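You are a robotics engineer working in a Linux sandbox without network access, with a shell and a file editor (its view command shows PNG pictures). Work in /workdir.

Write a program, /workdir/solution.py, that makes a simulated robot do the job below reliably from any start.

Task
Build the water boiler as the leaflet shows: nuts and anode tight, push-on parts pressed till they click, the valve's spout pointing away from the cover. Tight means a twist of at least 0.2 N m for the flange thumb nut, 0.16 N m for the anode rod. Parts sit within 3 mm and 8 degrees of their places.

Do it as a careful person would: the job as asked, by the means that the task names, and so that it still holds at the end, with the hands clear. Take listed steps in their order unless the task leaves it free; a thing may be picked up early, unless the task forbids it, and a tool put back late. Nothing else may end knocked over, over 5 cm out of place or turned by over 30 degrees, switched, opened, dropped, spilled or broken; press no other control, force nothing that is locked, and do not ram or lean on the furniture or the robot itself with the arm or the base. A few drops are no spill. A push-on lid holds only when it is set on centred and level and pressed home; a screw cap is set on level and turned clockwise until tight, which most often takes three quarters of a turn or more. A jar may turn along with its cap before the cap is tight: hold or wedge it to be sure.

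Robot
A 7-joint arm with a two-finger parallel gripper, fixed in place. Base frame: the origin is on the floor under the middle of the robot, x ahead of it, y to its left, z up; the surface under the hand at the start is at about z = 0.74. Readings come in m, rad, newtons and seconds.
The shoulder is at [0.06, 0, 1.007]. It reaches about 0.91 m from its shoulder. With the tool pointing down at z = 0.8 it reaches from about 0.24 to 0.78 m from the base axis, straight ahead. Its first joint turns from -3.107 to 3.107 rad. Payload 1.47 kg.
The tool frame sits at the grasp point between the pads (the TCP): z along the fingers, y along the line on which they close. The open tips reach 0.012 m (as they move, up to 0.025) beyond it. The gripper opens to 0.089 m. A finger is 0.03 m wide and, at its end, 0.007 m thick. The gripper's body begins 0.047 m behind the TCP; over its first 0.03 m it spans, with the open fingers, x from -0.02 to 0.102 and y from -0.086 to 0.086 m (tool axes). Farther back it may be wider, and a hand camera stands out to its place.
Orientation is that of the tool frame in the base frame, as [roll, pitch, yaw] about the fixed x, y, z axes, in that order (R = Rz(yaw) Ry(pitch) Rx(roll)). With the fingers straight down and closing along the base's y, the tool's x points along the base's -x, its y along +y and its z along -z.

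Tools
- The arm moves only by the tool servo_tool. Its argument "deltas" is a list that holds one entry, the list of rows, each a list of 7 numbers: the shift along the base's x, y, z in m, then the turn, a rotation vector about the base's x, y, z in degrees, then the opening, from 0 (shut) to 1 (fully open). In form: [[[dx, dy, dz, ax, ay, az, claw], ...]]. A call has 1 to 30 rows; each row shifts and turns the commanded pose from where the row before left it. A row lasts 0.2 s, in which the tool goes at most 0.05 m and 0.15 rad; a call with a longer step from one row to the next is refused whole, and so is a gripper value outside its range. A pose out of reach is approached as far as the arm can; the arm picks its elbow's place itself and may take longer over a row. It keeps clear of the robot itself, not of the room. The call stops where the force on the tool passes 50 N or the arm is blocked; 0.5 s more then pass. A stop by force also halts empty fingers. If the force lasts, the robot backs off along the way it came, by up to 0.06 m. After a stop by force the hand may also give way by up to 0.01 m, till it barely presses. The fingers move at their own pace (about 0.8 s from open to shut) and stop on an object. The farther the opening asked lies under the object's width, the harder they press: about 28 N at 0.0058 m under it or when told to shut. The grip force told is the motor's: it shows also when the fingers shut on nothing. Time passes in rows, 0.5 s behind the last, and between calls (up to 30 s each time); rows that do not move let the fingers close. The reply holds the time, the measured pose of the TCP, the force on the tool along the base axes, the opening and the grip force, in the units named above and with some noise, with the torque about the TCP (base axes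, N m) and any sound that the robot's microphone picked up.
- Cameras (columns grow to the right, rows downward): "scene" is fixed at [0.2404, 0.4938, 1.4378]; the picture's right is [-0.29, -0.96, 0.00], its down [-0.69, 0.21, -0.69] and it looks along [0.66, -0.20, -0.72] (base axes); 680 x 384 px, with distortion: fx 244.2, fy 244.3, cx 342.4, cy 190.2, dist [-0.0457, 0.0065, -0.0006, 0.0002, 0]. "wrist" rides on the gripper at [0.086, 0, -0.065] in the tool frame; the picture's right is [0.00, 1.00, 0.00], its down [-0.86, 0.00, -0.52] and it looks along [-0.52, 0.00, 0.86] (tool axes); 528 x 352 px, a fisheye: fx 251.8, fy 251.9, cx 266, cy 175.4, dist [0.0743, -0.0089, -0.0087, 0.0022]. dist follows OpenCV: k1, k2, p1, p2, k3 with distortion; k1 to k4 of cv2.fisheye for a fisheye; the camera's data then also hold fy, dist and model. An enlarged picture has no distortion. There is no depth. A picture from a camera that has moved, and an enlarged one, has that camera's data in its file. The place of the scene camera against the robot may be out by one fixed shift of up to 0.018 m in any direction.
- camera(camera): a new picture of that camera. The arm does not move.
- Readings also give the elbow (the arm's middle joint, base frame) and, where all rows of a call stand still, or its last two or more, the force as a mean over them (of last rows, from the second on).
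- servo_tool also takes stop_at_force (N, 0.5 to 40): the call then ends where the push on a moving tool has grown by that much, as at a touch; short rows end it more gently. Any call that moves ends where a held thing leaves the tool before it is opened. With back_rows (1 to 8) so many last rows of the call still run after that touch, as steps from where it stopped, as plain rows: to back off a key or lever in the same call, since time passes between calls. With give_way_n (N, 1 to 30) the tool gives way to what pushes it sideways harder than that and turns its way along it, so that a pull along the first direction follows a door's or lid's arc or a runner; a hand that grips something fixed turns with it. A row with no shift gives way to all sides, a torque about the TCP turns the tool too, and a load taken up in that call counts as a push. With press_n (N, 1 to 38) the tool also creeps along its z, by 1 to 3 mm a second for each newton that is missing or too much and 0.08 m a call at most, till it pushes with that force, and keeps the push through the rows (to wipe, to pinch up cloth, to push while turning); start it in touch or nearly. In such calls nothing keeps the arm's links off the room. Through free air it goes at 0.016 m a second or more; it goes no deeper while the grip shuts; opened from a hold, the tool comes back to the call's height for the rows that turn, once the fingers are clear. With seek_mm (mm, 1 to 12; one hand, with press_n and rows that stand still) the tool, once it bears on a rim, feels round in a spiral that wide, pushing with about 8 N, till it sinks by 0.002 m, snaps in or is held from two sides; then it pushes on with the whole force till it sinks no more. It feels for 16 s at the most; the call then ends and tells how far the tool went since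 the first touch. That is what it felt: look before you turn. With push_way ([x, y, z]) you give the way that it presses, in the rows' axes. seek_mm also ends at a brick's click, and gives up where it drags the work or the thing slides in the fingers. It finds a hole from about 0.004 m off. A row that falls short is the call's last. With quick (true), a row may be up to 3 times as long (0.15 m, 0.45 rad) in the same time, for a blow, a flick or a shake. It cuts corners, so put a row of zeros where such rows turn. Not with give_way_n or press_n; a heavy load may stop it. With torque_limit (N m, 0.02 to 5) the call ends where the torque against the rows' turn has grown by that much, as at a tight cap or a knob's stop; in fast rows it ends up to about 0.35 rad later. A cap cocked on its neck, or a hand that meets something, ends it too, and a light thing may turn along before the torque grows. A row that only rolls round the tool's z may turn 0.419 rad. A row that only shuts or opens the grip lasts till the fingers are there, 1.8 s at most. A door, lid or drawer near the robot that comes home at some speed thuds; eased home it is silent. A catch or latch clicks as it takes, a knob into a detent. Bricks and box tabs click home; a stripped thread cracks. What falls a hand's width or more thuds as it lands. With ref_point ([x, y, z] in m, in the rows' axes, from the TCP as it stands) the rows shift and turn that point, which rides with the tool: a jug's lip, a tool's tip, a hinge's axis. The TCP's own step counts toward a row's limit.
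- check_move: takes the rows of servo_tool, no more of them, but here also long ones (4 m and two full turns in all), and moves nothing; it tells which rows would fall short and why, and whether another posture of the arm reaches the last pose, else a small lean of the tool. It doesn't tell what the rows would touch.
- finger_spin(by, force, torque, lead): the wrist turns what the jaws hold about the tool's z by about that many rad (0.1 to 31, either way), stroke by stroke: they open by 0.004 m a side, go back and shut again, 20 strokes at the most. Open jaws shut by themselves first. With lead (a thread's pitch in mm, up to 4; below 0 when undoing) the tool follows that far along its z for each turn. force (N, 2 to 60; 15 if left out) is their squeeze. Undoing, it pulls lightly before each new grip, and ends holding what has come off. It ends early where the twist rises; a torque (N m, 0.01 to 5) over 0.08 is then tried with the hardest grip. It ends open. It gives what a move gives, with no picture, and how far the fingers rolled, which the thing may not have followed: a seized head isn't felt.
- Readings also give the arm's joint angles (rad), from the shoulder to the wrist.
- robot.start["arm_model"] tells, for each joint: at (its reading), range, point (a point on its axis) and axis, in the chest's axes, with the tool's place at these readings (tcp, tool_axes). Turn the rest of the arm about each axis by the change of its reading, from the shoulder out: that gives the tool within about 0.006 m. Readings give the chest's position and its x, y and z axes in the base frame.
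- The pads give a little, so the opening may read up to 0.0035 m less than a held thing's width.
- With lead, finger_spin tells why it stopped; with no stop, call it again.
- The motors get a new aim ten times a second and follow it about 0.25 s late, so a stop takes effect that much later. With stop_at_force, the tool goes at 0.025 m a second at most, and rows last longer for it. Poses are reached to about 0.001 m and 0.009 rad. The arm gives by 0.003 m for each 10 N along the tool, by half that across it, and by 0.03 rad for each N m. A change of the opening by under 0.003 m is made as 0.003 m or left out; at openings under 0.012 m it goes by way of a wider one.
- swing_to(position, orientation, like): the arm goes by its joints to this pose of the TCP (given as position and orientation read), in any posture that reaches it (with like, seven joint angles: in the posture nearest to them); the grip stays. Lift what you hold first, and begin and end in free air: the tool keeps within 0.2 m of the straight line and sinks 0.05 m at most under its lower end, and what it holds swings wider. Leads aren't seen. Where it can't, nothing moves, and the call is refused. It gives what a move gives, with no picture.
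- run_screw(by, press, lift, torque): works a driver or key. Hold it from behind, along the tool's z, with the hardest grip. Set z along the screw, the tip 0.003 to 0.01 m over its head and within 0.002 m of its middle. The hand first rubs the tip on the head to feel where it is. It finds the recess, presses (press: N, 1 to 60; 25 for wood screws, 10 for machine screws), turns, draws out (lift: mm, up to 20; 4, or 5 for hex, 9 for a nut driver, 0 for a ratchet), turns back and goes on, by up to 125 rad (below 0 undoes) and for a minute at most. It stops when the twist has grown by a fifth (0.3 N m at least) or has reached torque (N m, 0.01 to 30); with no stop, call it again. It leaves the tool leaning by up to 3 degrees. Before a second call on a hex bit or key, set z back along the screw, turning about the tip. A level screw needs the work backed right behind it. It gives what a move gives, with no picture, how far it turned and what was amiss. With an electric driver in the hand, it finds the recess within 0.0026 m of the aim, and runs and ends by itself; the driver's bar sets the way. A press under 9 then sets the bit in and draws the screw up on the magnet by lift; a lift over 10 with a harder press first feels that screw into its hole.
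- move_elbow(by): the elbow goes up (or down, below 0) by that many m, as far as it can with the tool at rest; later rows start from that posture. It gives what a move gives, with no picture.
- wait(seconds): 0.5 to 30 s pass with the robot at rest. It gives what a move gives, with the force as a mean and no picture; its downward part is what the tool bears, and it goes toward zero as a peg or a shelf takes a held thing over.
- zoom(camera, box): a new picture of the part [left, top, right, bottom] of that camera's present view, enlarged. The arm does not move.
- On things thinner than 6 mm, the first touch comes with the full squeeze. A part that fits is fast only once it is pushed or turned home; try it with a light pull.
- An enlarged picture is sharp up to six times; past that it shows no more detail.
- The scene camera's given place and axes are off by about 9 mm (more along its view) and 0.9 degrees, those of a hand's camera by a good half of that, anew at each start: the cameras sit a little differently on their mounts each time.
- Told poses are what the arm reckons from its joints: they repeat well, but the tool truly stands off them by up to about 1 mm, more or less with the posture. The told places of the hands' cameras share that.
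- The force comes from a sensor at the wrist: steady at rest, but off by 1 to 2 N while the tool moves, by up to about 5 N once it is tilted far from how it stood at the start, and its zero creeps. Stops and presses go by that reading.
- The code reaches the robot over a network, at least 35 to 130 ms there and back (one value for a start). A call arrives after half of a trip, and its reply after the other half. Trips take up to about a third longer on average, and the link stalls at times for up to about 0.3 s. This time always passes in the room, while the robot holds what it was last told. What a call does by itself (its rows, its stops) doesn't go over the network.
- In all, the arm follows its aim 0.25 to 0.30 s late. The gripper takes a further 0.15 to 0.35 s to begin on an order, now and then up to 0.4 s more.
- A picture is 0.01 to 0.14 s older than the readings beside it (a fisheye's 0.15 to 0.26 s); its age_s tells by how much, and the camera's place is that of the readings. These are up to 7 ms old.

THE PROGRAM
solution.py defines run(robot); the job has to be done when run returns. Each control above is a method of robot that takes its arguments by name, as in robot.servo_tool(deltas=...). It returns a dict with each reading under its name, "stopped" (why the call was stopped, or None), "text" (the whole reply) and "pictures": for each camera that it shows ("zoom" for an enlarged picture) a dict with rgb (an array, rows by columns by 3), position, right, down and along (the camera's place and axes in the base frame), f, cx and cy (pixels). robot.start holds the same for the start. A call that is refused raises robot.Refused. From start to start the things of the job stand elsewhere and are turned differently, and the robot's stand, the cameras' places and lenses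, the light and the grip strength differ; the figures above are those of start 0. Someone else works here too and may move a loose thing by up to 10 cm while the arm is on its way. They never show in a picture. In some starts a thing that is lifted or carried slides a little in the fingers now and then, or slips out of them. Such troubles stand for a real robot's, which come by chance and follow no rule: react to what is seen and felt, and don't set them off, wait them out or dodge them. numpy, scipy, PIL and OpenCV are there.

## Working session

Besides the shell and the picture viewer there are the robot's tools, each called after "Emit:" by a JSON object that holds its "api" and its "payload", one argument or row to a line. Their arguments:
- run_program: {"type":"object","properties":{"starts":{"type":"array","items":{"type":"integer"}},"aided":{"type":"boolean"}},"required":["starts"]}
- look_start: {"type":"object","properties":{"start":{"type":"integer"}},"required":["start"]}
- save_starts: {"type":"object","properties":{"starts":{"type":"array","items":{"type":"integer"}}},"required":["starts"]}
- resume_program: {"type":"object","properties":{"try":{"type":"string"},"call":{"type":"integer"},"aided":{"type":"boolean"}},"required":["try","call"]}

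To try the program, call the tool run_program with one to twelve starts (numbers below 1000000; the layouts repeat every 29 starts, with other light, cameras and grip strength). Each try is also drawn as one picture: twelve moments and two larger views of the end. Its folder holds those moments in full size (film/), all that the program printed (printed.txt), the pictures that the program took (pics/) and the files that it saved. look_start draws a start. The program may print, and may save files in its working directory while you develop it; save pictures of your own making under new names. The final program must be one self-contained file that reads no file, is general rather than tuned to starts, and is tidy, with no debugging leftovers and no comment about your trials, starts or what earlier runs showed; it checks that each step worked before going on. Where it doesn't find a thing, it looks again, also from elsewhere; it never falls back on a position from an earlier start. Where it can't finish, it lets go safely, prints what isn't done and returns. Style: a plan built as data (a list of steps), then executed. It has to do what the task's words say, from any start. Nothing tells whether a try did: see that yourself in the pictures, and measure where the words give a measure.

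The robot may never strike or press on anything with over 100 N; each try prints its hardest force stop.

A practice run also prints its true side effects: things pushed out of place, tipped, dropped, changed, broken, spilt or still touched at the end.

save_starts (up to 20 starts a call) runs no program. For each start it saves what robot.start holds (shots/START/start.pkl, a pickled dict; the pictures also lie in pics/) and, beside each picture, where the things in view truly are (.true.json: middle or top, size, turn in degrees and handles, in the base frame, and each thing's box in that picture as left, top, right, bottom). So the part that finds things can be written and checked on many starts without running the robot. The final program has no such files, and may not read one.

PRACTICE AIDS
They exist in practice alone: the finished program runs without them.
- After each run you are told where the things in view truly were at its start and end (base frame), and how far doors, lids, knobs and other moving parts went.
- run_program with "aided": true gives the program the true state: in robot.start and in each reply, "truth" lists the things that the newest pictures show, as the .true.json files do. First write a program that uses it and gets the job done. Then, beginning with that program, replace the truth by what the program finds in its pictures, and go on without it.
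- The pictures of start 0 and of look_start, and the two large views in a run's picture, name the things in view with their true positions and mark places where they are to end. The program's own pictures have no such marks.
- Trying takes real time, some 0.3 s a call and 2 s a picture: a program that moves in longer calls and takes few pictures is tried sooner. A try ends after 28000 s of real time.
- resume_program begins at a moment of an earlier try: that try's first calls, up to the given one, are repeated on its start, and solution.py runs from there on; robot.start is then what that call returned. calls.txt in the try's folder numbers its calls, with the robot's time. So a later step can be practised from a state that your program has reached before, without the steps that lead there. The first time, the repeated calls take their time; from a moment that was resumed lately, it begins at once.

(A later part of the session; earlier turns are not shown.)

```bash
cd /workdir && cat src/00_head.py src/10_solids.py src/20_parts.py src/25_colours.py
```

```text
"""Builds the water boiler of the leaflet with a 7-joint arm, a gripper and its wrist camera.

Things are found by their colours, measured by fitting their shapes to the edges in the
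pictures, and measured again in the fingers before they are put in their places.
Poses are 4 x 4 matrices in metres; the sizes of shapes are written in millimetres.
"""
import copy
import functools
import itertools
from dataclasses import dataclass, field

import cv2
import numpy as np
from scipy import ndimage
from scipy.optimize import least_squares
from scipy.spatial.transform import Rotation

MM = 0.001
DEG = np.pi / 180
UP = np.array([0.0, 0.0, 1.0])
TABLE_Z = 0.74


class Trouble(Exception):
    """A step did not go as planned."""


# ---------------------------------------------------------------- poses

def unit(v):
    v = np.asarray(v, float)
    return v / (np.linalg.norm(v, axis=-1, keepdims=True) + 1e-12)


def norm(v):
    return np.linalg.norm(v, axis=-1)


def wrap(angle):
    return (angle + np.pi) % (2 * np.pi) - np.pi


def heading(v):
    return np.arctan2(v[1], v[0])


def level(angle):
    """The level unit vector with this heading."""
    return np.array([np.cos(angle), np.sin(angle), 0.0])


def pose_of(position=(0, 0, 0), rotation=None):
    pose = np.eye(4)
    pose[:3, 3] = position
    if rotation is not None:
        pose[:3, :3] = rotation
    return pose


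def shift(x=0.0, y=0.0, z=0.0):
    return pose_of((x, y, z))


def turn(x=0.0, y=0.0, z=0.0):
    return pose_of(rotation=cv2.Rodrigues(np.array([x, y, z], float))[0])


def turn_about(point, rotation_vector):
    return shift(*point) @ turn(*rotation_vector) @ shift(*-np.asarray(point))


def inverse(pose):
    return pose_of(-pose[:3, :3].T @ pose[:3, 3], pose[:3, :3].T)


def apply(pose, points):
    return np.asarray(points) @ pose[:3, :3].T + pose[:3, 3]


def turn_between(start, end):
    """The rotation vector, in the base frame, that turns one pose into the other."""
    return Rotation.from_matrix(end[:3, :3] @ start[:3, :3].T).as_rotvec()


def angle_between(a, b):
    return np.arccos(np.clip(unit(a) @ unit(b), -1, 1))


def swing_onto(a, b):
    """The smallest rotation vector that takes direction a to direction b."""
    return unit(np.cross(a, b)) * angle_between(a, b)


def tilt(pose):
    """The angle of the pose's axis from upright."""
    return angle_between(pose[:3, 2], UP)


def standing_at(x, y, z=TABLE_Z, yaw=0.0):
    return shift(x, y, z) @ turn(z=yaw)


# ---------------------------------------------------------------- solids

class Lathe:
    """A turned solid: an outline of (radius, height) corners, anticlockwise, swept round z."""

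    def __init__(self, colour, outline, place=None):
        self.colour = colour
        self.place = np.eye(4) if place is None else place
        self.back = np.linalg.inv(self.place)
        self.corners = np.array(outline, float) * MM
        self.steps = np.roll(self.corners, -1, axis=0) - self.corners
        self.normals = unit(self.steps[:, ::-1] * [1, -1])
        self.radius = self.corners[:, 0].max()
        self.low, self.high = self.corners[:, 1].min(), self.corners[:, 1].max()

    def hit(self, eye, rays):
        """How far along each ray the solid is first met; inf where it is missed."""
        o, d = apply(self.back, eye), rays @ self.back[:3, :3].T
        first = np.full(len(d), np.inf)
        flat_dd, flat_od, flat_oo = d[:, 0] ** 2 + d[:, 1] ** 2, d[:, :2] @ o[:2], o[:2] @ o[:2]
        near = flat_od ** 2 >= flat_dd * (flat_oo - self.radius ** 2)
        flat_dd, flat_od, rise = flat_dd[near], flat_od[near], d[near, 2]
        best = first[near]
        with np.errstate(all="ignore"):
            for (r, z), (dr, dz) in zip(self.corners, self.steps):
                if abs(dz) < 1e-9:
                    t = (z - o[2]) / rise
                    along = (np.sqrt(flat_oo + 2 * t * flat_od + t * t * flat_dd) - r) / dr
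                elif r > 0 or r + dr > 0:
                    r0, r1 = r + dr / dz * (o[2] - z), dr / dz * rise
                    a, b = flat_dd - r1 * r1, flat_od - r0 * r1
                    root = np.sqrt(b * b - a * (flat_oo - r0 * r0))
                    t = (-b - np.sign(dz) * root) / a
                    along = (o[2] + t * rise - z) / dz
                else:
                    continue
                best = np.where((t > 0) & (along >= 0) & (along <= 1) & (t < best), t, best)
        first[near] = best
        return first

    def edges(self, eye, gap):
        """Points on the rims and outlines seen from eye, with their tangents and outward normals."""
        o = apply(self.back, eye)
        found = []
        outward = unit(self.normals + np.roll(self.normals, 1, axis=0))
        for (r, z), (dr, dz), (nr, nz), (out_r, out_z) in zip(self.corners, self.steps, self.normals, outward):
            if r > 0:
                a = np.linspace(0, 2 * np.pi, max(10, int(2 * np.pi * r / gap)), endpoint=False)
                c, s, one = np.cos(a), np.sin(a), np.ones_like(a)
                found.append(np.c_[r * c, r * s, z * one, -s, c, 0 * one, out_r * c, out_r * s, out_z * one])
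            if nr > 0.9 and abs(dz) > 2 * gap:
                cosine = (nr * r + nz * (z - o[2])) / (nr * np.hypot(o[0], o[1]) + 1e-12)
                if abs(cosine) < 0.95:
                    t = np.linspace(0, 1, int(abs(dz) / gap) + 2)[1:-1, None]
                    for side in (-1, 1):
                        out = level(heading(o) + side * np.arccos(cosine))
                        rest = np.r_[unit(dr * out + dz * UP), nr * out + nz * UP]
                        found.append(np.c_[(r + t * dr) * out + (z + t * dz) * UP, np.tile(rest, (len(t), 1))])
        return placed_edges(self.place, np.vstack(found))

    def distance(self, points):
        """Distance of points from the solid's enclosing cylinder, below zero inside."""
        p = apply(self.back, points)
        return outside(np.hypot(p[..., 0], p[..., 1]) - self.radius, np.maximum(self.low - p[..., 2], p[..., 2] - self.high))

    def skin(self, gap):
        rings = []
        for (r, z), (dr, dz) in zip(self.corners, self.steps):
            for t in np.arange(0, 1, gap / np.hypot(dr, dz)):
                a = np.linspace(0, 2 * np.pi, 4 * (int(np.pi * (r + t * dr) / 2 / gap) + 1), endpoint=False)
                rings.append(np.c_[(r + t * dr) * np.cos(a), (r + t * dr) * np.sin(a), np.full(len(a), z + t * dz)])
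        return apply(self.place, np.vstack(rings))


class Block:
    """A box between two corners whose upright edges may be rounded."""

    def __init__(self, colour, low, high, rounding=0.0, place=None):
        self.colour = colour
        low, high = np.array(low, float) * MM, np.array(high, float) * MM
        self.place = (np.eye(4) if place is None else place) @ shift(*(low + high) / 2)
        self.back = inverse(self.place)
        self.half, self.rounding = np.abs(high - low) / 2, rounding * MM
        arc = np.linspace(0, np.pi / 2, 5) if rounding else [0.0]
        self.corners = np.array([np.sign(level((k + 0.5) * np.pi / 2))[:2] * (self.half[:2] - self.rounding)
                                 + self.rounding * level(a + k * np.pi / 2)[:2] for k in range(4) for a in arc])
        self.steps = np.roll(self.corners, -1, axis=0) - self.corners
        self.normals = np.c_[unit(self.steps[:, ::-1] * [1, -1]), np.zeros(len(self.steps))]
        self.faces = np.vstack([self.normals, UP, -UP])
        self.offsets = np.r_[(self.normals[:, :2] * self.corners).sum(1), self.half[2], self.half[2]]

    def hit(self, eye, rays):
        o, d = apply(self.back, eye), rays @ self.back[:3, :3].T
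        rate = d @ self.faces.T + 1e-15
        t = (self.offsets - self.faces @ o) / rate
        enter, leave = np.where(rate < 0, t, -np.inf).max(1), np.where(rate > 0, t, np.inf).min(1)
        return np.where((enter < leave) & (enter > 0), enter, np.inf)

    def edges(self, eye, gap):
        found = []

        def line(start, step, out):
            t = np.linspace(0, 1, max(1, int(norm(step) / gap)) + 2)[1:-1, None]
            found.append(np.c_[start + t * step, np.tile(np.r_[unit(step), unit(out)], (len(t), 1))])

        for k, (corner, step) in enumerate(zip(self.corners, self.steps)):
            for side in (-1, 1):
                line(np.r_[corner, side * self.half[2]], np.r_[step, 0], self.normals[k] + side * UP)
            if not self.rounding:
                line(np.r_[corner, -self.half[2]], 2 * self.half[2] * UP, self.normals[k] + self.normals[k - 1])
        return placed_edges(self.place, np.vstack(found))

    def distance(self, points):
        p = np.abs(apply(self.back, points)) - self.half
        return outside(outside(p[..., 0] + self.rounding, p[..., 1] + self.rounding) - self.rounding, p[..., 2])

    def skin(self, gap):
        axes = [np.linspace(-h, h, int(np.ceil(2 * h / gap)) + 1) for h in self.half]
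        grid = np.stack(np.meshgrid(*axes), -1).reshape(-1, 3)
        return apply(self.place, grid[(np.abs(grid) > self.half - 1e-9).any(1)])


def outside(a, b):
    """Signed distance from the corner region where both a and b are below zero."""
    return np.hypot(np.maximum(a, 0), np.maximum(b, 0)) + np.minimum(np.maximum(a, b), 0)


def placed_edges(pose, edges):
    return np.c_[apply(pose, edges[:, :3]), edges[:, 3:6] @ pose[:3, :3].T, edges[:, 6:] @ pose[:3, :3].T]


def rod(colour, radius, low, high, place=None, bevel=(0, 0)):
    """A cylinder, bevelled at its foot and top by the two sizes of bevel."""
    foot = [(radius - bevel[0], low), (radius, low + bevel[0])] if bevel[0] else [(radius, low)]
    top = [(radius, high - bevel[1]), (radius - bevel[1], high)] if bevel[1] else [(radius, high)]
    return Lathe(colour, [(0, low), *foot, *top, (0, high)], place)


def tube(colour, bore, radius, low, high, place=None, bevel=(0, 0)):
    """A ring whose bore is bevelled at its foot and top by the two sizes of bevel."""
    foot = [(bore, low + bevel[0]), (bore + bevel[0], low)] if bevel[0] else [(bore, low)]
    top = [(bore + bevel[1], high), (bore, high - bevel[1])] if bevel[1] else [(bore, high)]
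    return Lathe(colour, [*foot, (radius, low), (radius, high), *top], place)


def hole(radius, height, place=None, colour="hole"):
    """The mouth of a hole in a top face."""
    return Lathe(colour, [(0, height - 0.1), (radius, height + 0.05), (0, height + 0.05)], place)


def at(x, y, z=0.0):
    return shift(x * MM, y * MM, z * MM)


class Shape:
    """Solids that make up one rigid thing."""

    def __init__(self, *solids):
        self.solids = solids
        self.skins = [s.skin(max(3 * MM, 0.1 * np.ptp(s.skin(0.05), axis=0).max())) for s in solids]
        self.skin = np.vstack(self.skins)
        self.middle = (self.skin.min(0) + self.skin.max(0)) / 2
        self.reach = norm(self.skin - self.middle).max()

    def cast(self, pose, eye, rays):
        """For rays from eye: how far the first solid is, and its index (-1 where none is met)."""
        eye, rays = apply(inverse(pose), eye), rays @ pose[:3, :3]
        far, which = np.full(len(rays), np.inf), np.full(len(rays), -1)
        near = norm(np.cross(rays, self.middle - eye)) < self.reach * 1.02
        if near.any():
            hits = np.array([s.hit(eye, rays[near]) for s in self.solids])
            far[near] = hits.min(0)
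            which[near] = np.where(np.isfinite(hits.min(0)), hits.argmin(0), -1)
        return far, which

    def from_above(self, pose, places):
        """The height of the top over each (x, y), and the index of the solid there; 0 and -1 beside the shape."""
        eye = apply(pose, self.middle) + 30 * UP
        rays = unit(np.c_[places, np.full(len(places), pose[2, 3])] - eye)
        far, which = self.cast(pose, eye, rays)
        return np.where(which < 0, 0, eye[2] + np.minimum(far, 99) * rays[:, 2]), which

    def joined(self, other, pose):
        """This shape with another one fixed to it."""
        added = [copy.copy(solid) for solid in other.solids]
        for solid in added:
            solid.place, solid.back = pose @ solid.place, solid.back @ inverse(pose)
        return Shape(*self.solids, *added)

    def edges(self, pose, eye, gap):
        eye = apply(inverse(pose), eye)
        return placed_edges(pose, np.vstack([s.edges(eye, gap) for s in self.solids]))

    def distance(self, pose, points):
        points = apply(inverse(pose), points)
        return np.min([s.distance(points) for s in self.solids], axis=0)


# ---------------------------------------------------------------- the hand

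def tip_depth(width):
    """How far the finger tips reach beyond the TCP; they swing on an arc as they close."""
    return np.sqrt(0.055 ** 2 - (width / 2 - 0.009) ** 2) - 0.0299


def hand_solids(width):
    """The fingers, knuckles, body, camera and wrist in the tool frame, at an opening."""
    half, tip = width / MM / 2, tip_depth(width) / MM
    solids = []
    for s in (-1, 1):
        solids += [Block("finger", (-16.2, s * (half - 0.2), tip - 43), (16.2, s * (half + 7.2), tip + 0.2)),
                   Block("finger", (-10, s * half, tip - 43), (10, s * (half + 14), tip - 9)),
                   Block("link", (-15, s * (half + 1), tip - 75), (15, s * (half + 21), tip - 39)),
                   Block("link", (-10, s * (half + 10), -85), (10, s * (half + 35), tip - 50)),
                   Block("link", (-9, s * 50, -90), (9, s * (half * 0.65 + 58), tip - 62))]
    return solids + [Block("body", (-20, -52, -100), (32, 52, -47)), Block("body", (-38, -52, -190), (38, 52, -100)),
                     Block("body", (-58, -19, -122), (-30, 19, -82)), Block("unseen", (38, -8, -130), (80, 8, -90)),
                     Block("unseen", (72, -17, -102), (112, 17, -62)), rod("unseen", 43, -300, -190)]


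class Hand:
    """The hand at an opening: what its camera sees of it, and points on its tips, fingers and the rest."""

    def __init__(self, width):
        solids = hand_solids(width)
        self.shape = Shape(*[s for s in solids if s.colour != "unseen"])
        self.fingers = np.vstack([s.skin(4 * MM) for s in solids if s.colour == "finger"])
        self.rest = np.vstack([s.skin(11 * MM) for s in solids if s.colour != "finger"])
        self.tips = np.array([(x, side * (width / 2 + y), tip_depth(width))
                              for x in np.linspace(-16, 16, 9) * MM for y in (0, 7 * MM) for side in (-1, 1)])


def hand_at(width, known=functools.lru_cache(maxsize=200)(Hand)):
    return known(round(2 * width / MM) * MM / 2)


# ---------------------------------------------------------------- the things on the table

FLANGE, ANODE_BOSS, LAMP_HOLDER, HOT_PIPE, COLD_PIPE = (-70, 0), (52, 20), (52, -60), (122, 50), (122, -50)
BOLT_SQUARE = [(-42, -42), (42, 42), (-42, 42), (42, -42)]
STUDS = [(FLANGE[0] + x, FLANGE[1] + y) for x, y in BOLT_SQUARE]

SHAPES = {
    "tank": Shape(
        Block("white", (-160, -90, 0), (160, 90, 100), 24.7), hole(20.7, 100, at(*FLANGE)),
        tube("steel", 30.9, 33.8, 100.15, 105, at(*FLANGE)),
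        tube("steel", 8.4, 13.9, 100.15, 107, at(*ANODE_BOSS)), hole(8.3, 106.8, at(*ANODE_BOSS)),
        tube("black", 7, 9.9, 100.15, 110, at(*LAMP_HOLDER)), hole(6.9, 109.8, at(*LAMP_HOLDER), "black"),
        *[rod("copper", 9.9, 100.15, 134, at(*pipe), (0, 1.6)) for pipe in (HOT_PIPE, COLD_PIPE)],
        *[rod("steel", 6.8, 100.15, 112.3, at(*stud)) for stud in STUDS],
        *[rod("steel", 3.95, 112.45, 144, at(*stud), (0, 1)) for stud in STUDS]),
    "gasket": Shape(tube("black", 21.55, 28.9, 0, 12, None, (0, 1.9))),
    "element": Shape(
        Block("steel", (-56, -56, 69.3), (56, 56, 72.3)), rod("copper", 17, 0, 69.1), rod("brass", 16.9, 72.45, 94.3),
        hole(3.7, 94.3), *[hole(4.8, 72.3, at(*bolt)) for bolt in BOLT_SQUARE]),
    "bush": Shape(tube("brown", 4.9, 8.85, 0.3, 12)),
    "nut": Shape(tube("brass", 4.4, 13.3, 4.4, 14), tube("brass", 4.4, 8, 0, 4.25), hole(4.3, 13.8)),
    "anode": Shape(rod("zinc", 7.5, 0, 76, None, (1.5, 0)), rod("brass", 14.6, 76.15, 89)),
    "thermostat": Shape(rod("copper", 3, 0, 85, None, (1, 0)), rod("grey", 18.5, 85.15, 105, None, (0, 1)),
                        rod("steel", 3.7, 105.15, 137, None, (0, 0.8))),
    "anode cap": Shape(rod("green", 19, 0, 26, None, (0, 1.8))),
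    "cover": Shape(Block("grey", (-62.8, -62.8, 0), (62.8, 62.8, 64.5)), rod("grey", 24, 64.65, 78), hole(5.6, 78)),
    "lamp": Shape(rod("black", 5.5, 0, 10, None, (1, 0)), rod("orange", 8.8, 10.15, 25, None, (0, 3))),
    "knob": Shape(rod("black", 17.1, 0, 18, None, (0, 2.7))),
    "blue collar": Shape(tube("blue", 10.8, 18, 0, 11, None, (0.9, 1))),
    "red collar": Shape(tube("red", 10.8, 18, 0, 11, None, (0.9, 1))),
    "pipe cap": Shape(rod("white", 15.1, 0, 26, None, (0, 3))),
    "valve": Shape(rod("brass", 15, 0, 42, None, (0, 1.5)), rod("black", 10.9, 42.15, 56, None, (0, 2)),
                   rod("brass", 4.4, 14, 30, at(0, 0, 31.5) @ turn(y=90 * DEG))),
    "rack": Shape(Block("wood", (-89, -27.5, 0), (89, 27.5, 90)),
                  hole(3.5, 90, at(-59.4, 0)), hole(8, 90, at(5.4, 0)), hole(6, 90, at(62.4, 0))),
    "stand": Shape(Block("wood", (-50, -50, 0), (50, 50, 75)), hole(20, 75)),
    "leaflet": Shape(Block("white", (0, -211, 0), (1.5, 211, 300), place=turn(y=25 * DEG)),
                     Block("table", (-14, -211, 0), (-0.5, 211, 0.1))),
}

# How a thing can lie: the angle of its axis from upright and its roll about that axis, in degrees.
UPRIGHT, UPSIDE_DOWN, ON_SIDE = (0, 0), (180, 0), (90, 0)
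RESTS = {
    "element": [UPRIGHT, (60.5, 0), (150.6, 0), UPSIDE_DOWN],
    "anode": [(84.6, 0), UPSIDE_DOWN],
    "thermostat": [ON_SIDE, (79.7, 0)],
    "valve": [(90, 70), (90, -70), UPRIGHT, UPSIDE_DOWN],
    **dict.fromkeys(["nut", "anode cap", "cover", "lamp", "knob", "pipe cap"], [UPRIGHT, ON_SIDE, UPSIDE_DOWN]),
    **dict.fromkeys(["gasket", "bush", "blue collar", "red collar"], [UPRIGHT, ON_SIDE]),
    **dict.fromkeys(["tank", "rack", "stand", "leaflet"], [UPRIGHT]),
}


def resting(shape, rest):
    """The pose of a thing that lies in this way on the plane z = 0, with its middle over the origin."""
    pose = turn(y=rest[0] * DEG) @ turn(z=rest[1] * DEG)
    middle = apply(pose, shape.middle * UP)
    return shift(-middle[0], -middle[1], -apply(pose, shape.skin)[:, 2].min()) @ pose


# ---------------------------------------------------------------- colours

# Mean brightness, yellowness and redness (see Picture.tones), then the lower triangle of their spread.
COLOURS = {
    "black": (3.67, -0.24, -0.11, 0.34, -0.02, 0.06, -0.02, 0.03, 0.03),
    "blue": (4.27, -0.86, -0.56, 0.29, 0.01, 0.07, -0.02, 0.09, 0.04),
    "brass": (4.82, 0.23, 0.05, 0.34, -0.1, 0.07, -0.07, 0.03, 0.03),
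    "brown": (3.75, 0.02, 0.34, 0.41, 0.0, 0.07, -0.04, 0.03, 0.06),
    "copper": (4.35, 0.21, 0.41, 0.26, -0.06, 0.09, -0.07, 0.07, 0.04),
    "floor": (4.82, -0.15, -0.08, 0.21, -0.01, 0.02, -0.01, 0.0, 0.02),
    "green": (4.61, 0.15, -0.65, 0.33, -0.04, 0.04, -0.04, -0.02, 0.09),
    "grey": (4.77, -0.29, -0.16, 0.28, -0.02, 0.03, -0.02, 0.02, 0.02),
    "hole": (3.13, -0.07, 0.06, 0.51, 0.1, 0.17, 0.03, 0.13, 0.07),
    "orange": (4.71, 0.55, 0.38, 0.27, -0.08, 0.15, -0.08, 0.05, 0.04),
    "red": (3.93, -0.16, 0.93, 0.31, -0.03, 0.05, -0.09, -0.03, 0.11),
    "steel": (5.22, -0.27, -0.15, 0.24, -0.01, 0.03, -0.01, 0.01, 0.02),
    "table": (4.82, -0.01, 0.0, 0.26, -0.02, 0.03, -0.02, 0.01, 0.02),
    "white": (5.23, -0.23, -0.13, 0.23, -0.02, 0.03, -0.02, 0.02, 0.02),
    "wood": (4.8, 0.07, 0.07, 0.3, -0.04, 0.04, -0.04, 0.02, 0.02),
    "zinc": (4.69, -0.16, -0.11, 0.32, -0.04, 0.04, -0.03, 0.02, 0.02),
}
```

```bash
cd /workdir && cat src/30_fit.py src/40_arm.py
```

```text
# ---------------------------------------------------------------- pictures and shape fitting

class Picture:
    """An enlarged (pinhole) picture of the wrist camera, with the hand as it stood."""

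    def __init__(self, data, told_mount, mount, width, tint=(0, 0, 0)):
        self.rgb = np.asarray(data["rgb"], np.uint8)
        self.f, self.centre = data["f"], np.array([data["cx"], data["cy"]])
        self.tool = camera_pose(data) @ inverse(told_mount)
        self.width, self.tint = width, np.float32(tint)
        self.smooth = np.log(cv2.GaussianBlur(np.float32(self.rgb), (0, 0), 0.7) + 25)
        self.remount(mount)

    def remount(self, mount):
        self.camera = self.tool @ mount
        self.eye = self.camera[:3, 3]

    def project(self, points):
        p = (np.asarray(points) - self.eye) @ self.camera[:3, :3]
        return p[..., :2] / np.maximum(p[..., 2:], 1e-3) * self.f + self.centre

    def rays(self, pixels):
        flat = (np.asarray(pixels, float) - self.centre) / self.f
        return unit(np.concatenate([flat, np.ones_like(flat[..., :1])], -1) @ self.camera[:3, :3].T)

    def on_plane(self, pixels, z):
        rays = self.rays(pixels)
        return self.eye + rays * ((z - self.eye[2]) / np.minimum(rays[..., 2:], -1e-3))

    def holds(self, pixels, margin=2):
        size = np.array(self.rgb.shape[1::-1])
        return ((pixels > margin) & (pixels < size - 1 - margin)).all(-1)

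    @property
    def tones(self):
        """Each pixel's brightness, yellowness and redness; the last two count from the table's tint."""
        red, green, blue = cv2.split(np.log(cv2.GaussianBlur(np.float32(self.rgb), (0, 0), 0.8) + 12))
        return np.dstack([green, green - blue, red - green]) - self.tint

    def likeness(self):
        """For each colour, a half-size picture of how like it the pixels are, from 0 to 255."""
        tones, odds = self.tones[::2, ::2].copy(), {}
        for colour, numbers in COLOURS.items():
            spread = np.zeros((3, 3))
            spread[np.tril_indices(3)] = numbers[3:]
            off = cv2.transform(tones, np.linalg.inv(spread) @ np.c_[np.eye(3), -np.array(numbers[:3])])
            odds[colour] = (1 + np.einsum("ijk,ijk->ij", off, off) / 6) ** -2.25 / np.float32(np.linalg.det(spread) ** 0.5)
        best = functools.reduce(np.maximum, odds.values())
        dark_spot = cv2.morphologyEx(tones[..., 0], cv2.MORPH_BLACKHAT, cv2.getStructuringElement(cv2.MORPH_ELLIPSE, (13, 13)))
        odds["hole"] = np.maximum(odds["hole"], best * np.clip(2.5 * dark_spot - 0.5, 0, 1))
        odds["brass"] = np.maximum(odds["brass"], 0.4 * odds["white"])  # glare bleaches brass
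        return {colour: np.uint8(255 * odd / best) for colour, odd in odds.items()}

    def pixel_size(self, point):
        return max((point - self.eye) @ self.camera[:3, 2], 0.03) / self.f

    def sees(self, points, others=()):
        """Which points lie in the picture and are hidden neither by the hand nor by the others."""
        far, rays = norm(points - self.eye), unit(points - self.eye)
        seen = self.holds(self.project(points))
        for shape, pose in [(hand_at(self.width).shape, self.tool), *others]:
            seen[seen] = shape.cast(pose, self.eye, rays[seen])[0] > far[seen]
        return seen


def colour_match(pictures, shape, pose, others=()):
    """How well the pictures show the shape's colours where it is in view, from 0 to 1."""
    values = {}
    for picture in pictures:
        pixels = picture.project(apply(pose, shape.skin))
        pixels = np.random.default_rng(0).uniform(pixels.min(0), pixels.max(0), (900, 2))
        rays = picture.rays(pixels)
        far, which = shape.cast(pose, picture.eye, rays)
        seen = which >= 0
        seen[seen] = picture.sees(picture.eye + rays[seen] * far[seen, None], others)
        for k, (column, row) in zip(which[seen], np.rint(pixels[seen] / 2).astype(int)):
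            colour = shape.solids[k].colour
            values.setdefault(colour, []).append(picture.likeness[colour][row, column] / 255)
    groups = [group for colour, group in values.items() if colour != "hole"]
    return np.average([np.mean(g) for g in groups], weights=[len(g) ** 0.5 for g in groups]) if groups else 0.0


def camera_pose(data):
    axes = np.column_stack([data["right"], data["down"], data["along"]])
    return pose_of(data["position"], Rotation.from_matrix(axes).as_matrix())


def sample(image, pixels):
    pixels = np.asarray(pixels, np.float32)
    return cv2.remap(image, pixels[..., 0], pixels[..., 1], cv2.INTER_LINEAR, borderMode=cv2.BORDER_REPLICATE)


class Outline:
    """The visible edges of a posed shape in one picture, and the contrast found across them."""

    STEP = 0.5

    def __init__(self, picture, shape, pose, span, others=(), count=500):
        middle = apply(pose, shape.middle)
        size = picture.pixel_size(middle)
        edges = shape.edges(pose, picture.eye, max(3 * size, shape.reach / 60))
        self.index = np.flatnonzero(picture.sees(edges[:, :3] + 0.12 * MM * edges[:, 6:], [(shape, pose), *others]))
        self.index = self.index[::len(self.index) // count + 1]
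        edges = edges[self.index]
        self.points, self.pixels = edges[:, :3], picture.project(edges[:, :3])
        along = unit(picture.project(edges[:, :3] + 0.1 * MM * edges[:, 3:6]) - self.pixels)
        self.across = along[:, ::-1] * [1, -1]
        self.offsets = np.arange(-span, span + self.STEP / 2, self.STEP)
        self.contrast = np.zeros((len(edges), len(self.offsets)))
        self.border = np.zeros(len(edges), bool)
        local = (self.points - picture.eye) @ picture.camera[:3, :3]
        slope = np.c_[self.across, -(self.across * local[:, :2]).sum(1) / local[:, 2]] * picture.f / local[:, 2:]
        self.slope = slope @ picture.camera[:3, :3].T
        if not len(edges):
            return
        steps = np.r_[self.offsets[0] - self.STEP, self.offsets, self.offsets[-1] + self.STEP]
        line = self.pixels[:, None] + steps[:, None] * self.across[:, None]
        profile = sum(sample(picture.smooth, line + k * along[:, None]) for k in (-1.3, 0, 1.3)) / 3
        self.contrast = norm(profile[:, 2:] - profile[:, :-2]) * picture.holds(line[:, 1:-1], 1)
        colours = np.array([s.colour for s in shape.solids] + ["table"])
        sides = [colours[shape.cast(pose, picture.eye, picture.rays(self.pixels + k * self.across))[1]] for k in (-1.5, 1.5)]
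        self.border = sides[0] != sides[1]
        self.weight = np.where(self.border, 1.0, 0.3)

    def motion(self, frame):
        """Pixels that each edge moves across itself per shift along and turn about the frame's axes."""
        return np.c_[self.slope @ frame[:3, :3], np.cross(self.points - frame[:3, 3], self.slope) @ frame[:3, :3]]

    def strength(self):
        return self.contrast ** 2 / (self.contrast ** 2 + 0.06 ** 2)

    def nearest(self, spread):
        """Offset and strength of the best edge near each point."""
        c = self.contrast
        peak = (c[:, 1:-1] >= c[:, :-2]) & (c[:, 1:-1] > c[:, 2:])
        worth = peak * np.sqrt(c[:, 1:-1]) * np.exp(-0.5 * (self.offsets[1:-1] / spread) ** 2)
        rows, best = np.arange(len(c)), worth.argmax(1) + 1
        before, top, after = c[rows, best - 1], c[rows, best], c[rows, best + 1]
        fine = np.clip(0.5 * (after - before) / np.maximum(2 * top - before - after, 1e-6), -0.5, 0.5)
        return self.offsets[best] + fine * self.STEP, self.strength()[rows, best] * (worth.max(1) > 0)


def moved(pose, frame, step):
    """The pose after a shift along and a turn about the axes of frame."""
    return frame @ shift(*step[:3]) @ turn(*step[3:]) @ inverse(frame) @ pose


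def fit_shape(pictures, shape, pose, play, axes=None, others=(), pivot=None):
    """Moves a pose till the shape's edges lie on the edges in the pictures.

    play holds how far the pose may be out: three shifts in mm and three turns in degrees, along and
    about axes. Returns the pose and the share of the shape's borders that the pictures bear out.
    """
    play = np.array(play, float) * np.repeat([MM, DEG], 3)
    pivot = shape.middle if pivot is None else pivot
    chance = np.random.default_rng(0)
    total = np.zeros(6)

    def outlines(span):
        frame = pose_of(apply(pose, pivot), None if axes is None else axes[:3, :3])
        found = [Outline(p, shape, pose, span, others) for p in pictures]
        return frame, [o for o in found if len(o.points) > 3]

    frame, found = outlines(1)
    if not found:
        return pose, 0.0
    blur = max(np.sqrt(np.mean((o.motion(frame) * play) ** 2, 0).sum()) for o in found)
    share = 1.0
    while blur * share > 1.0:
        frame, found = outlines(min(np.ceil(2.2 * blur * share), 60))
        steps = chance.uniform(-1.6, 1.6, (700, 6)) * play * share
        steps[0] = 0
        worth = -0.004 * (((total + steps) / (play + 1e-9)) ** 2).sum(1) * sum(o.weight.sum() for o in found)
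        for o in found:
            wide = max(1.0, 0.22 * blur * share) / o.STEP
            strength = ndimage.maximum_filter1d(np.sqrt(o.strength() * np.minimum(o.contrast / 0.2, 1)), int(wide) | 1, 1)
            strength = ndimage.gaussian_filter1d(strength, wide / 2, 1, mode="constant")
            columns = np.clip((steps @ o.motion(frame).T - o.offsets[0]) / o.STEP + 0.5, 0, len(o.offsets) - 1).astype(int)
            worth += strength[np.arange(len(o.points)), columns] @ o.weight
        step = steps[worth.argmax()]
        pose, total, share = moved(pose, frame, step), total + step, share * 0.5
    for spread in (2.5, 1.8, 1.3, 1.0):
        frame, found = outlines(5)
        normal, pull = np.eye(6), -total / (play + 1e-12)
        for o in found:
            offset, strength = o.nearest(spread)
            weight = o.weight * strength / (1 + (offset / spread) ** 2) ** 2
            motion = o.motion(frame) * play
            normal += motion.T @ (motion * weight[:, None])
            pull += motion.T @ (offset * weight)
        step = np.linalg.solve(normal, pull) * play
        pose, total = moved(pose, frame, step), total + step
    borne = [((np.abs(o.nearest(1.0)[0]) < 1.5) * o.nearest(1.0)[1])[o.border] for o in outlines(4)[1]]
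    borne = np.concatenate([np.zeros(3), *borne])
    return pose, float(borne.mean())


def fit_mount(pictures, shape, pose, told_mount):
    """The camera's true place on the hand, and the shape's pose, from pictures taken all round it."""
    play = np.r_[[8 * MM] * 3, [DEG] * 3, 20 * MM, 20 * MM, 3 * MM, 0.05 * DEG, 0.05 * DEG, 5 * DEG]
    first, guess = pose, np.zeros(12)

    def unpack(values):
        step = values * play
        return moved(told_mount, told_mount, step[:6]), moved(first, first, step[6:])

    def misses(values, sightings):
        mount, pose = unpack(values)
        for picture in pictures:
            picture.remount(mount)
        return np.concatenate([values, *[trust * (picture.project(apply(pose, points)) - pixels).ravel()
                                         for picture, points, pixels, trust in sightings]])

    for slack in (1.4, 0.35, 0.07):
        sightings = []
        for picture in pictures:
            seen, trust = fit_shape([picture], shape, pose, slack * np.array([8, 8, 6, 0.7, 0.7, 1.5]))
            outline = Outline(picture, shape, seen, 1, count=40)
            sightings.append((picture, apply(inverse(seen), outline.points), outline.pixels, trust ** 2))
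        guess = least_squares(misses, guess, loss="soft_l1", args=(sightings,)).x
        misses(guess, sightings)
        mount, pose = unpack(guess)
    return mount, pose, np.median([sighting[3] for sighting in sightings]) ** 0.5


# ---------------------------------------------------------------- the arm

FULL_OPENING = 0.0887
MAST = np.array([-0.11, 0.17])
WRIST = np.array([0, 0, -0.247])
STILL = np.zeros(6)
GIVE = np.array([0.2, 0.2, 0.45]) * MM   # how far the arm yields to a newton


def hand_down(yaw, lean=0.0):
    """The tool pointing down with its camera toward yaw; lean swings the fingers to the camera's side."""
    return turn(z=yaw) @ turn(x=np.pi) @ turn(y=lean)


class Kinematics:
    """The arm's joints, kept with the elbow up and with little twist in the upper arm and forearm."""

    TWIST = np.array([0, 0, 1, 0, 0.25, 0, 0])

    def __init__(self, start):
        model, chest = start["arm_model"], np.array(start["chest position"])
        self.reading, self.limits = np.array(model["at"]), np.array(model["range"])
        self.points, self.axes = np.array(model["point"]) + chest, unit(model["axis"])
        self.tool = pose_of(np.array(model["tcp"]) + chest, Rotation.from_matrix(np.array(model["tool_axes"]).T).as_matrix())
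        self.shoulder = self.points[0]
        self.limits[3, 1] += 0.08   # the elbow needs less to spare where it folds

    def forward(self, joints):
        """The tool's pose, and a point and the axis of each joint."""
        turns = Rotation.from_rotvec(self.axes * (joints - self.reading)[:, None]).as_matrix()
        rotation, offset, points, axes = np.eye(3), np.zeros(3), np.empty((7, 3)), np.empty((7, 3))
        for k in range(7):
            points[k], axes[k] = rotation @ self.points[k] + offset, rotation @ self.axes[k]
            rotation = rotation @ turns[k]
            offset = points[k] - rotation @ self.points[k]
        return pose_of(offset, rotation) @ self.tool, points, axes

    def solve(self, pose, spare=0.12):
        """Joint angles that reach the pose with so many radians to spare, or None."""
        behind = apply(pose, WRIST) - self.shoulder
        if not 0.1 + spare / 3 < norm(behind) < 0.74:
            return None
        joints = np.array([heading(behind), 0.1, 0, 1.5, 0, 1.3, 0])
        joints[6] = heading(self.forward(joints)[0][:3, :3].T @ pose[:3, 0])
        for _ in range(25):
            reached, points, axes = self.forward(joints)
            miss = np.r_[pose[:3, 3] - reached[:3, 3], 0.3 * turn_between(reached, pose)]
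            if norm(miss) < 2e-4:
                break
            left, gains, right = np.linalg.svd(np.vstack([np.cross(axes, reached[:3, 3] - points).T, 0.3 * axes.T]))
            step, idle = right[:6].T @ (left.T @ miss * gains / (gains ** 2 + 1e-4)), right[6]
            step -= 0.6 * idle * (idle @ (self.TWIST * (joints + step))) / (idle @ (self.TWIST * idle) + 0.02)
            joints += step * min(1, 0.5 / np.abs(step).max())
        else:
            return None
        joints[6] = wrap(joints[6])
        room = np.r_[joints - self.limits[:, 0], self.limits[:, 1] - joints, joints[3] - 0.47, joints[5] + 1.32,
                     3 * (norm(points[3, :2] - MAST) - 0.07)]
        return joints if room.min() > spare else None

    def forearm(self, joints):
        """Points on the wrist's housing and the forearm, but for those by the shoulder, which the robot minds itself."""
        _, points, axes = self.forward(joints)
        back = axes[4] * np.sign(axes[4] @ (points[3] - points[4]))
        ways = (0.045 * axes[5], -0.045 * axes[5], *np.outer(np.arange(5), 0.06 * back))
        skin = np.vstack([ball(points[4] + way, 0.05) for way in ways])
        return skin[norm(skin[:, :2] - self.shoulder[:2]) > 0.11]


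class Arm:
    """The robot's controls, with a record of where the tool is and where it is aimed."""

    def __init__(self, robot):
        self.robot, self.kinematics = robot, Kinematics(robot.start)
        self.lens = robot.start["pictures"]["wrist"]
        self.heard, self.tint, self.free_force = "", np.zeros(3), np.zeros(3)
        self.note(robot.start)
        self.aim, self.doubt = self.pose, 1.0
        self.opening = min(self.width, FULL_OPENING)
        self.told_mount = self.mount = inverse(self.pose) @ camera_pose(self.lens)

    def note(self, reply):
        self.reply, self.stopped = reply, reply["stopped"]
        self.pose = pose_of(reply["position"], Rotation.from_euler("xyz", reply["orientation"]).as_matrix())
        self.joints, self.width = np.array(reply["joint angles"]), reply["gripper_width"]
        self.force, self.torque = np.array(reply["force"]), np.array(reply["wrist_torque"])
        self.heard += reply["text"]

    def call(self, control, **arguments):
        self.note(getattr(self.robot, control)(**arguments))

    def lose_aim(self):
        """After a touch the robot has set its own aim; take the reading till free moves tell better."""
        self.aim, self.doubt = self.pose, 4.0

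    def rows(self, rows, **options):
        claw = float(np.clip(self.opening / FULL_OPENING, 0, 1))
        self.call("servo_tool", deltas=[[[*map(float, row), claw] for row in rows]], **options)

    def move(self, *poses, step=0.025, rest=1, free=True, **options):
        """Moves the tool straight through the poses; returns False if it did not get there."""
        rows, goal = [], poses[-1]
        for last, pose in zip([self.aim, *poses], poses):
            way, rotation = pose[:3, 3] - last[:3, 3], turn_between(last, pose)
            count = int(max(1, np.ceil(norm(way) / step), np.ceil(norm(rotation) / 0.14)))
            rows += [np.r_[way, rotation / DEG] / count] * count
        rows += [STILL] * rest
        for first in range(0, len(rows), 30):
            self.rows(rows[first:first + 30], **options)
            if self.stopped:
                break
        if self.stopped or norm(self.pose[:3, 3] - goal[:3, 3]) > 4 * MM or norm(turn_between(self.pose, goal)) > 3 * DEG:
            self.lose_aim()
            return False
        self.aim = goal
        if free and self.doubt:
            share = self.doubt / (self.doubt + 1)
            self.aim = pose_of(goal[:3, 3] + share * (self.pose[:3, 3] - goal[:3, 3]),
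                               (turn(*share * turn_between(goal, self.pose)) @ goal)[:3, :3])
            self.doubt = share
        return True

    def nudge(self, way):
        """Shifts the aim of a tool that bears on something."""
        self.rows([np.r_[way, 0, 0, 0], STILL, STILL])

    def weigh(self):
        """Comes to rest in free air and takes the force there as the zero for what follows."""
        self.rows([STILL, STILL])
        self.free_force = self.force

    @property
    def push(self):
        return self.force - self.free_force

    def relax(self):
        """Gives way till the tool hardly pushes on anything."""
        for _ in range(5):
            if norm(self.push * [1, 1, 0.5]) > 3:
                self.nudge(self.push * GIVE)
        self.lose_aim()

    def swing(self, goal, joints):
        """Goes by the joints to the goal; returns False if that was refused or stopped."""
        angles = Rotation.from_matrix(goal[:3, :3]).as_euler("xyz")
        try:
            self.call("swing_to", position=goal[:3, 3].tolist(), orientation=angles.tolist(), like=joints.tolist())
        except self.robot.Refused:
            return False
        self.aim, self.doubt = goal, 0.0
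        if self.stopped or norm(self.pose[:3, 3] - goal[:3, 3]) > 3 * MM:
            self.lose_aim()
        return not self.stopped

    def fingers(self, opening):
        self.opening = float(np.clip(opening, 0, FULL_OPENING))
        self.rows([STILL])

    def look(self, points):
        """An enlarged picture of the wrist camera that holds these points."""
        local = apply(inverse(self.pose @ self.mount), points)
        local[:, 2] = np.maximum(local[:, 2], 0.01)
        lens = self.lens
        matrix = np.array([[lens["f"], 0, lens["cx"]], [0, lens["fy"], lens["cy"]], [0, 0, 1]])
        pixels = cv2.fisheye.projectPoints(local[None], np.zeros(3), np.zeros(3), matrix, np.array(lens["dist"], float))[0][0]
        size = np.array(lens["rgb"].shape[1::-1])
        half = np.minimum(np.maximum(np.ptp(pixels, axis=0) / 2, 45), size / 2)
        centre = np.clip((pixels.min(0) + pixels.max(0)) / 2, half, size - half)
        return self.enlarge([*(centre - half), *(centre + half)])

    def enlarge(self, box):
        reply = self.robot.zoom(camera="wrist", box=[float(side) for side in box])
        self.heard += reply["text"]
        return Picture(reply["pictures"]["zoom"], self.told_mount, self.mount, self.width, self.tint)


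def ball(centre, radius, ways=unit([w for w in itertools.product((-1, 0, 1), repeat=3) if any(w)])):
    """Points that stand for a ball."""
    return centre + radius * ways
```

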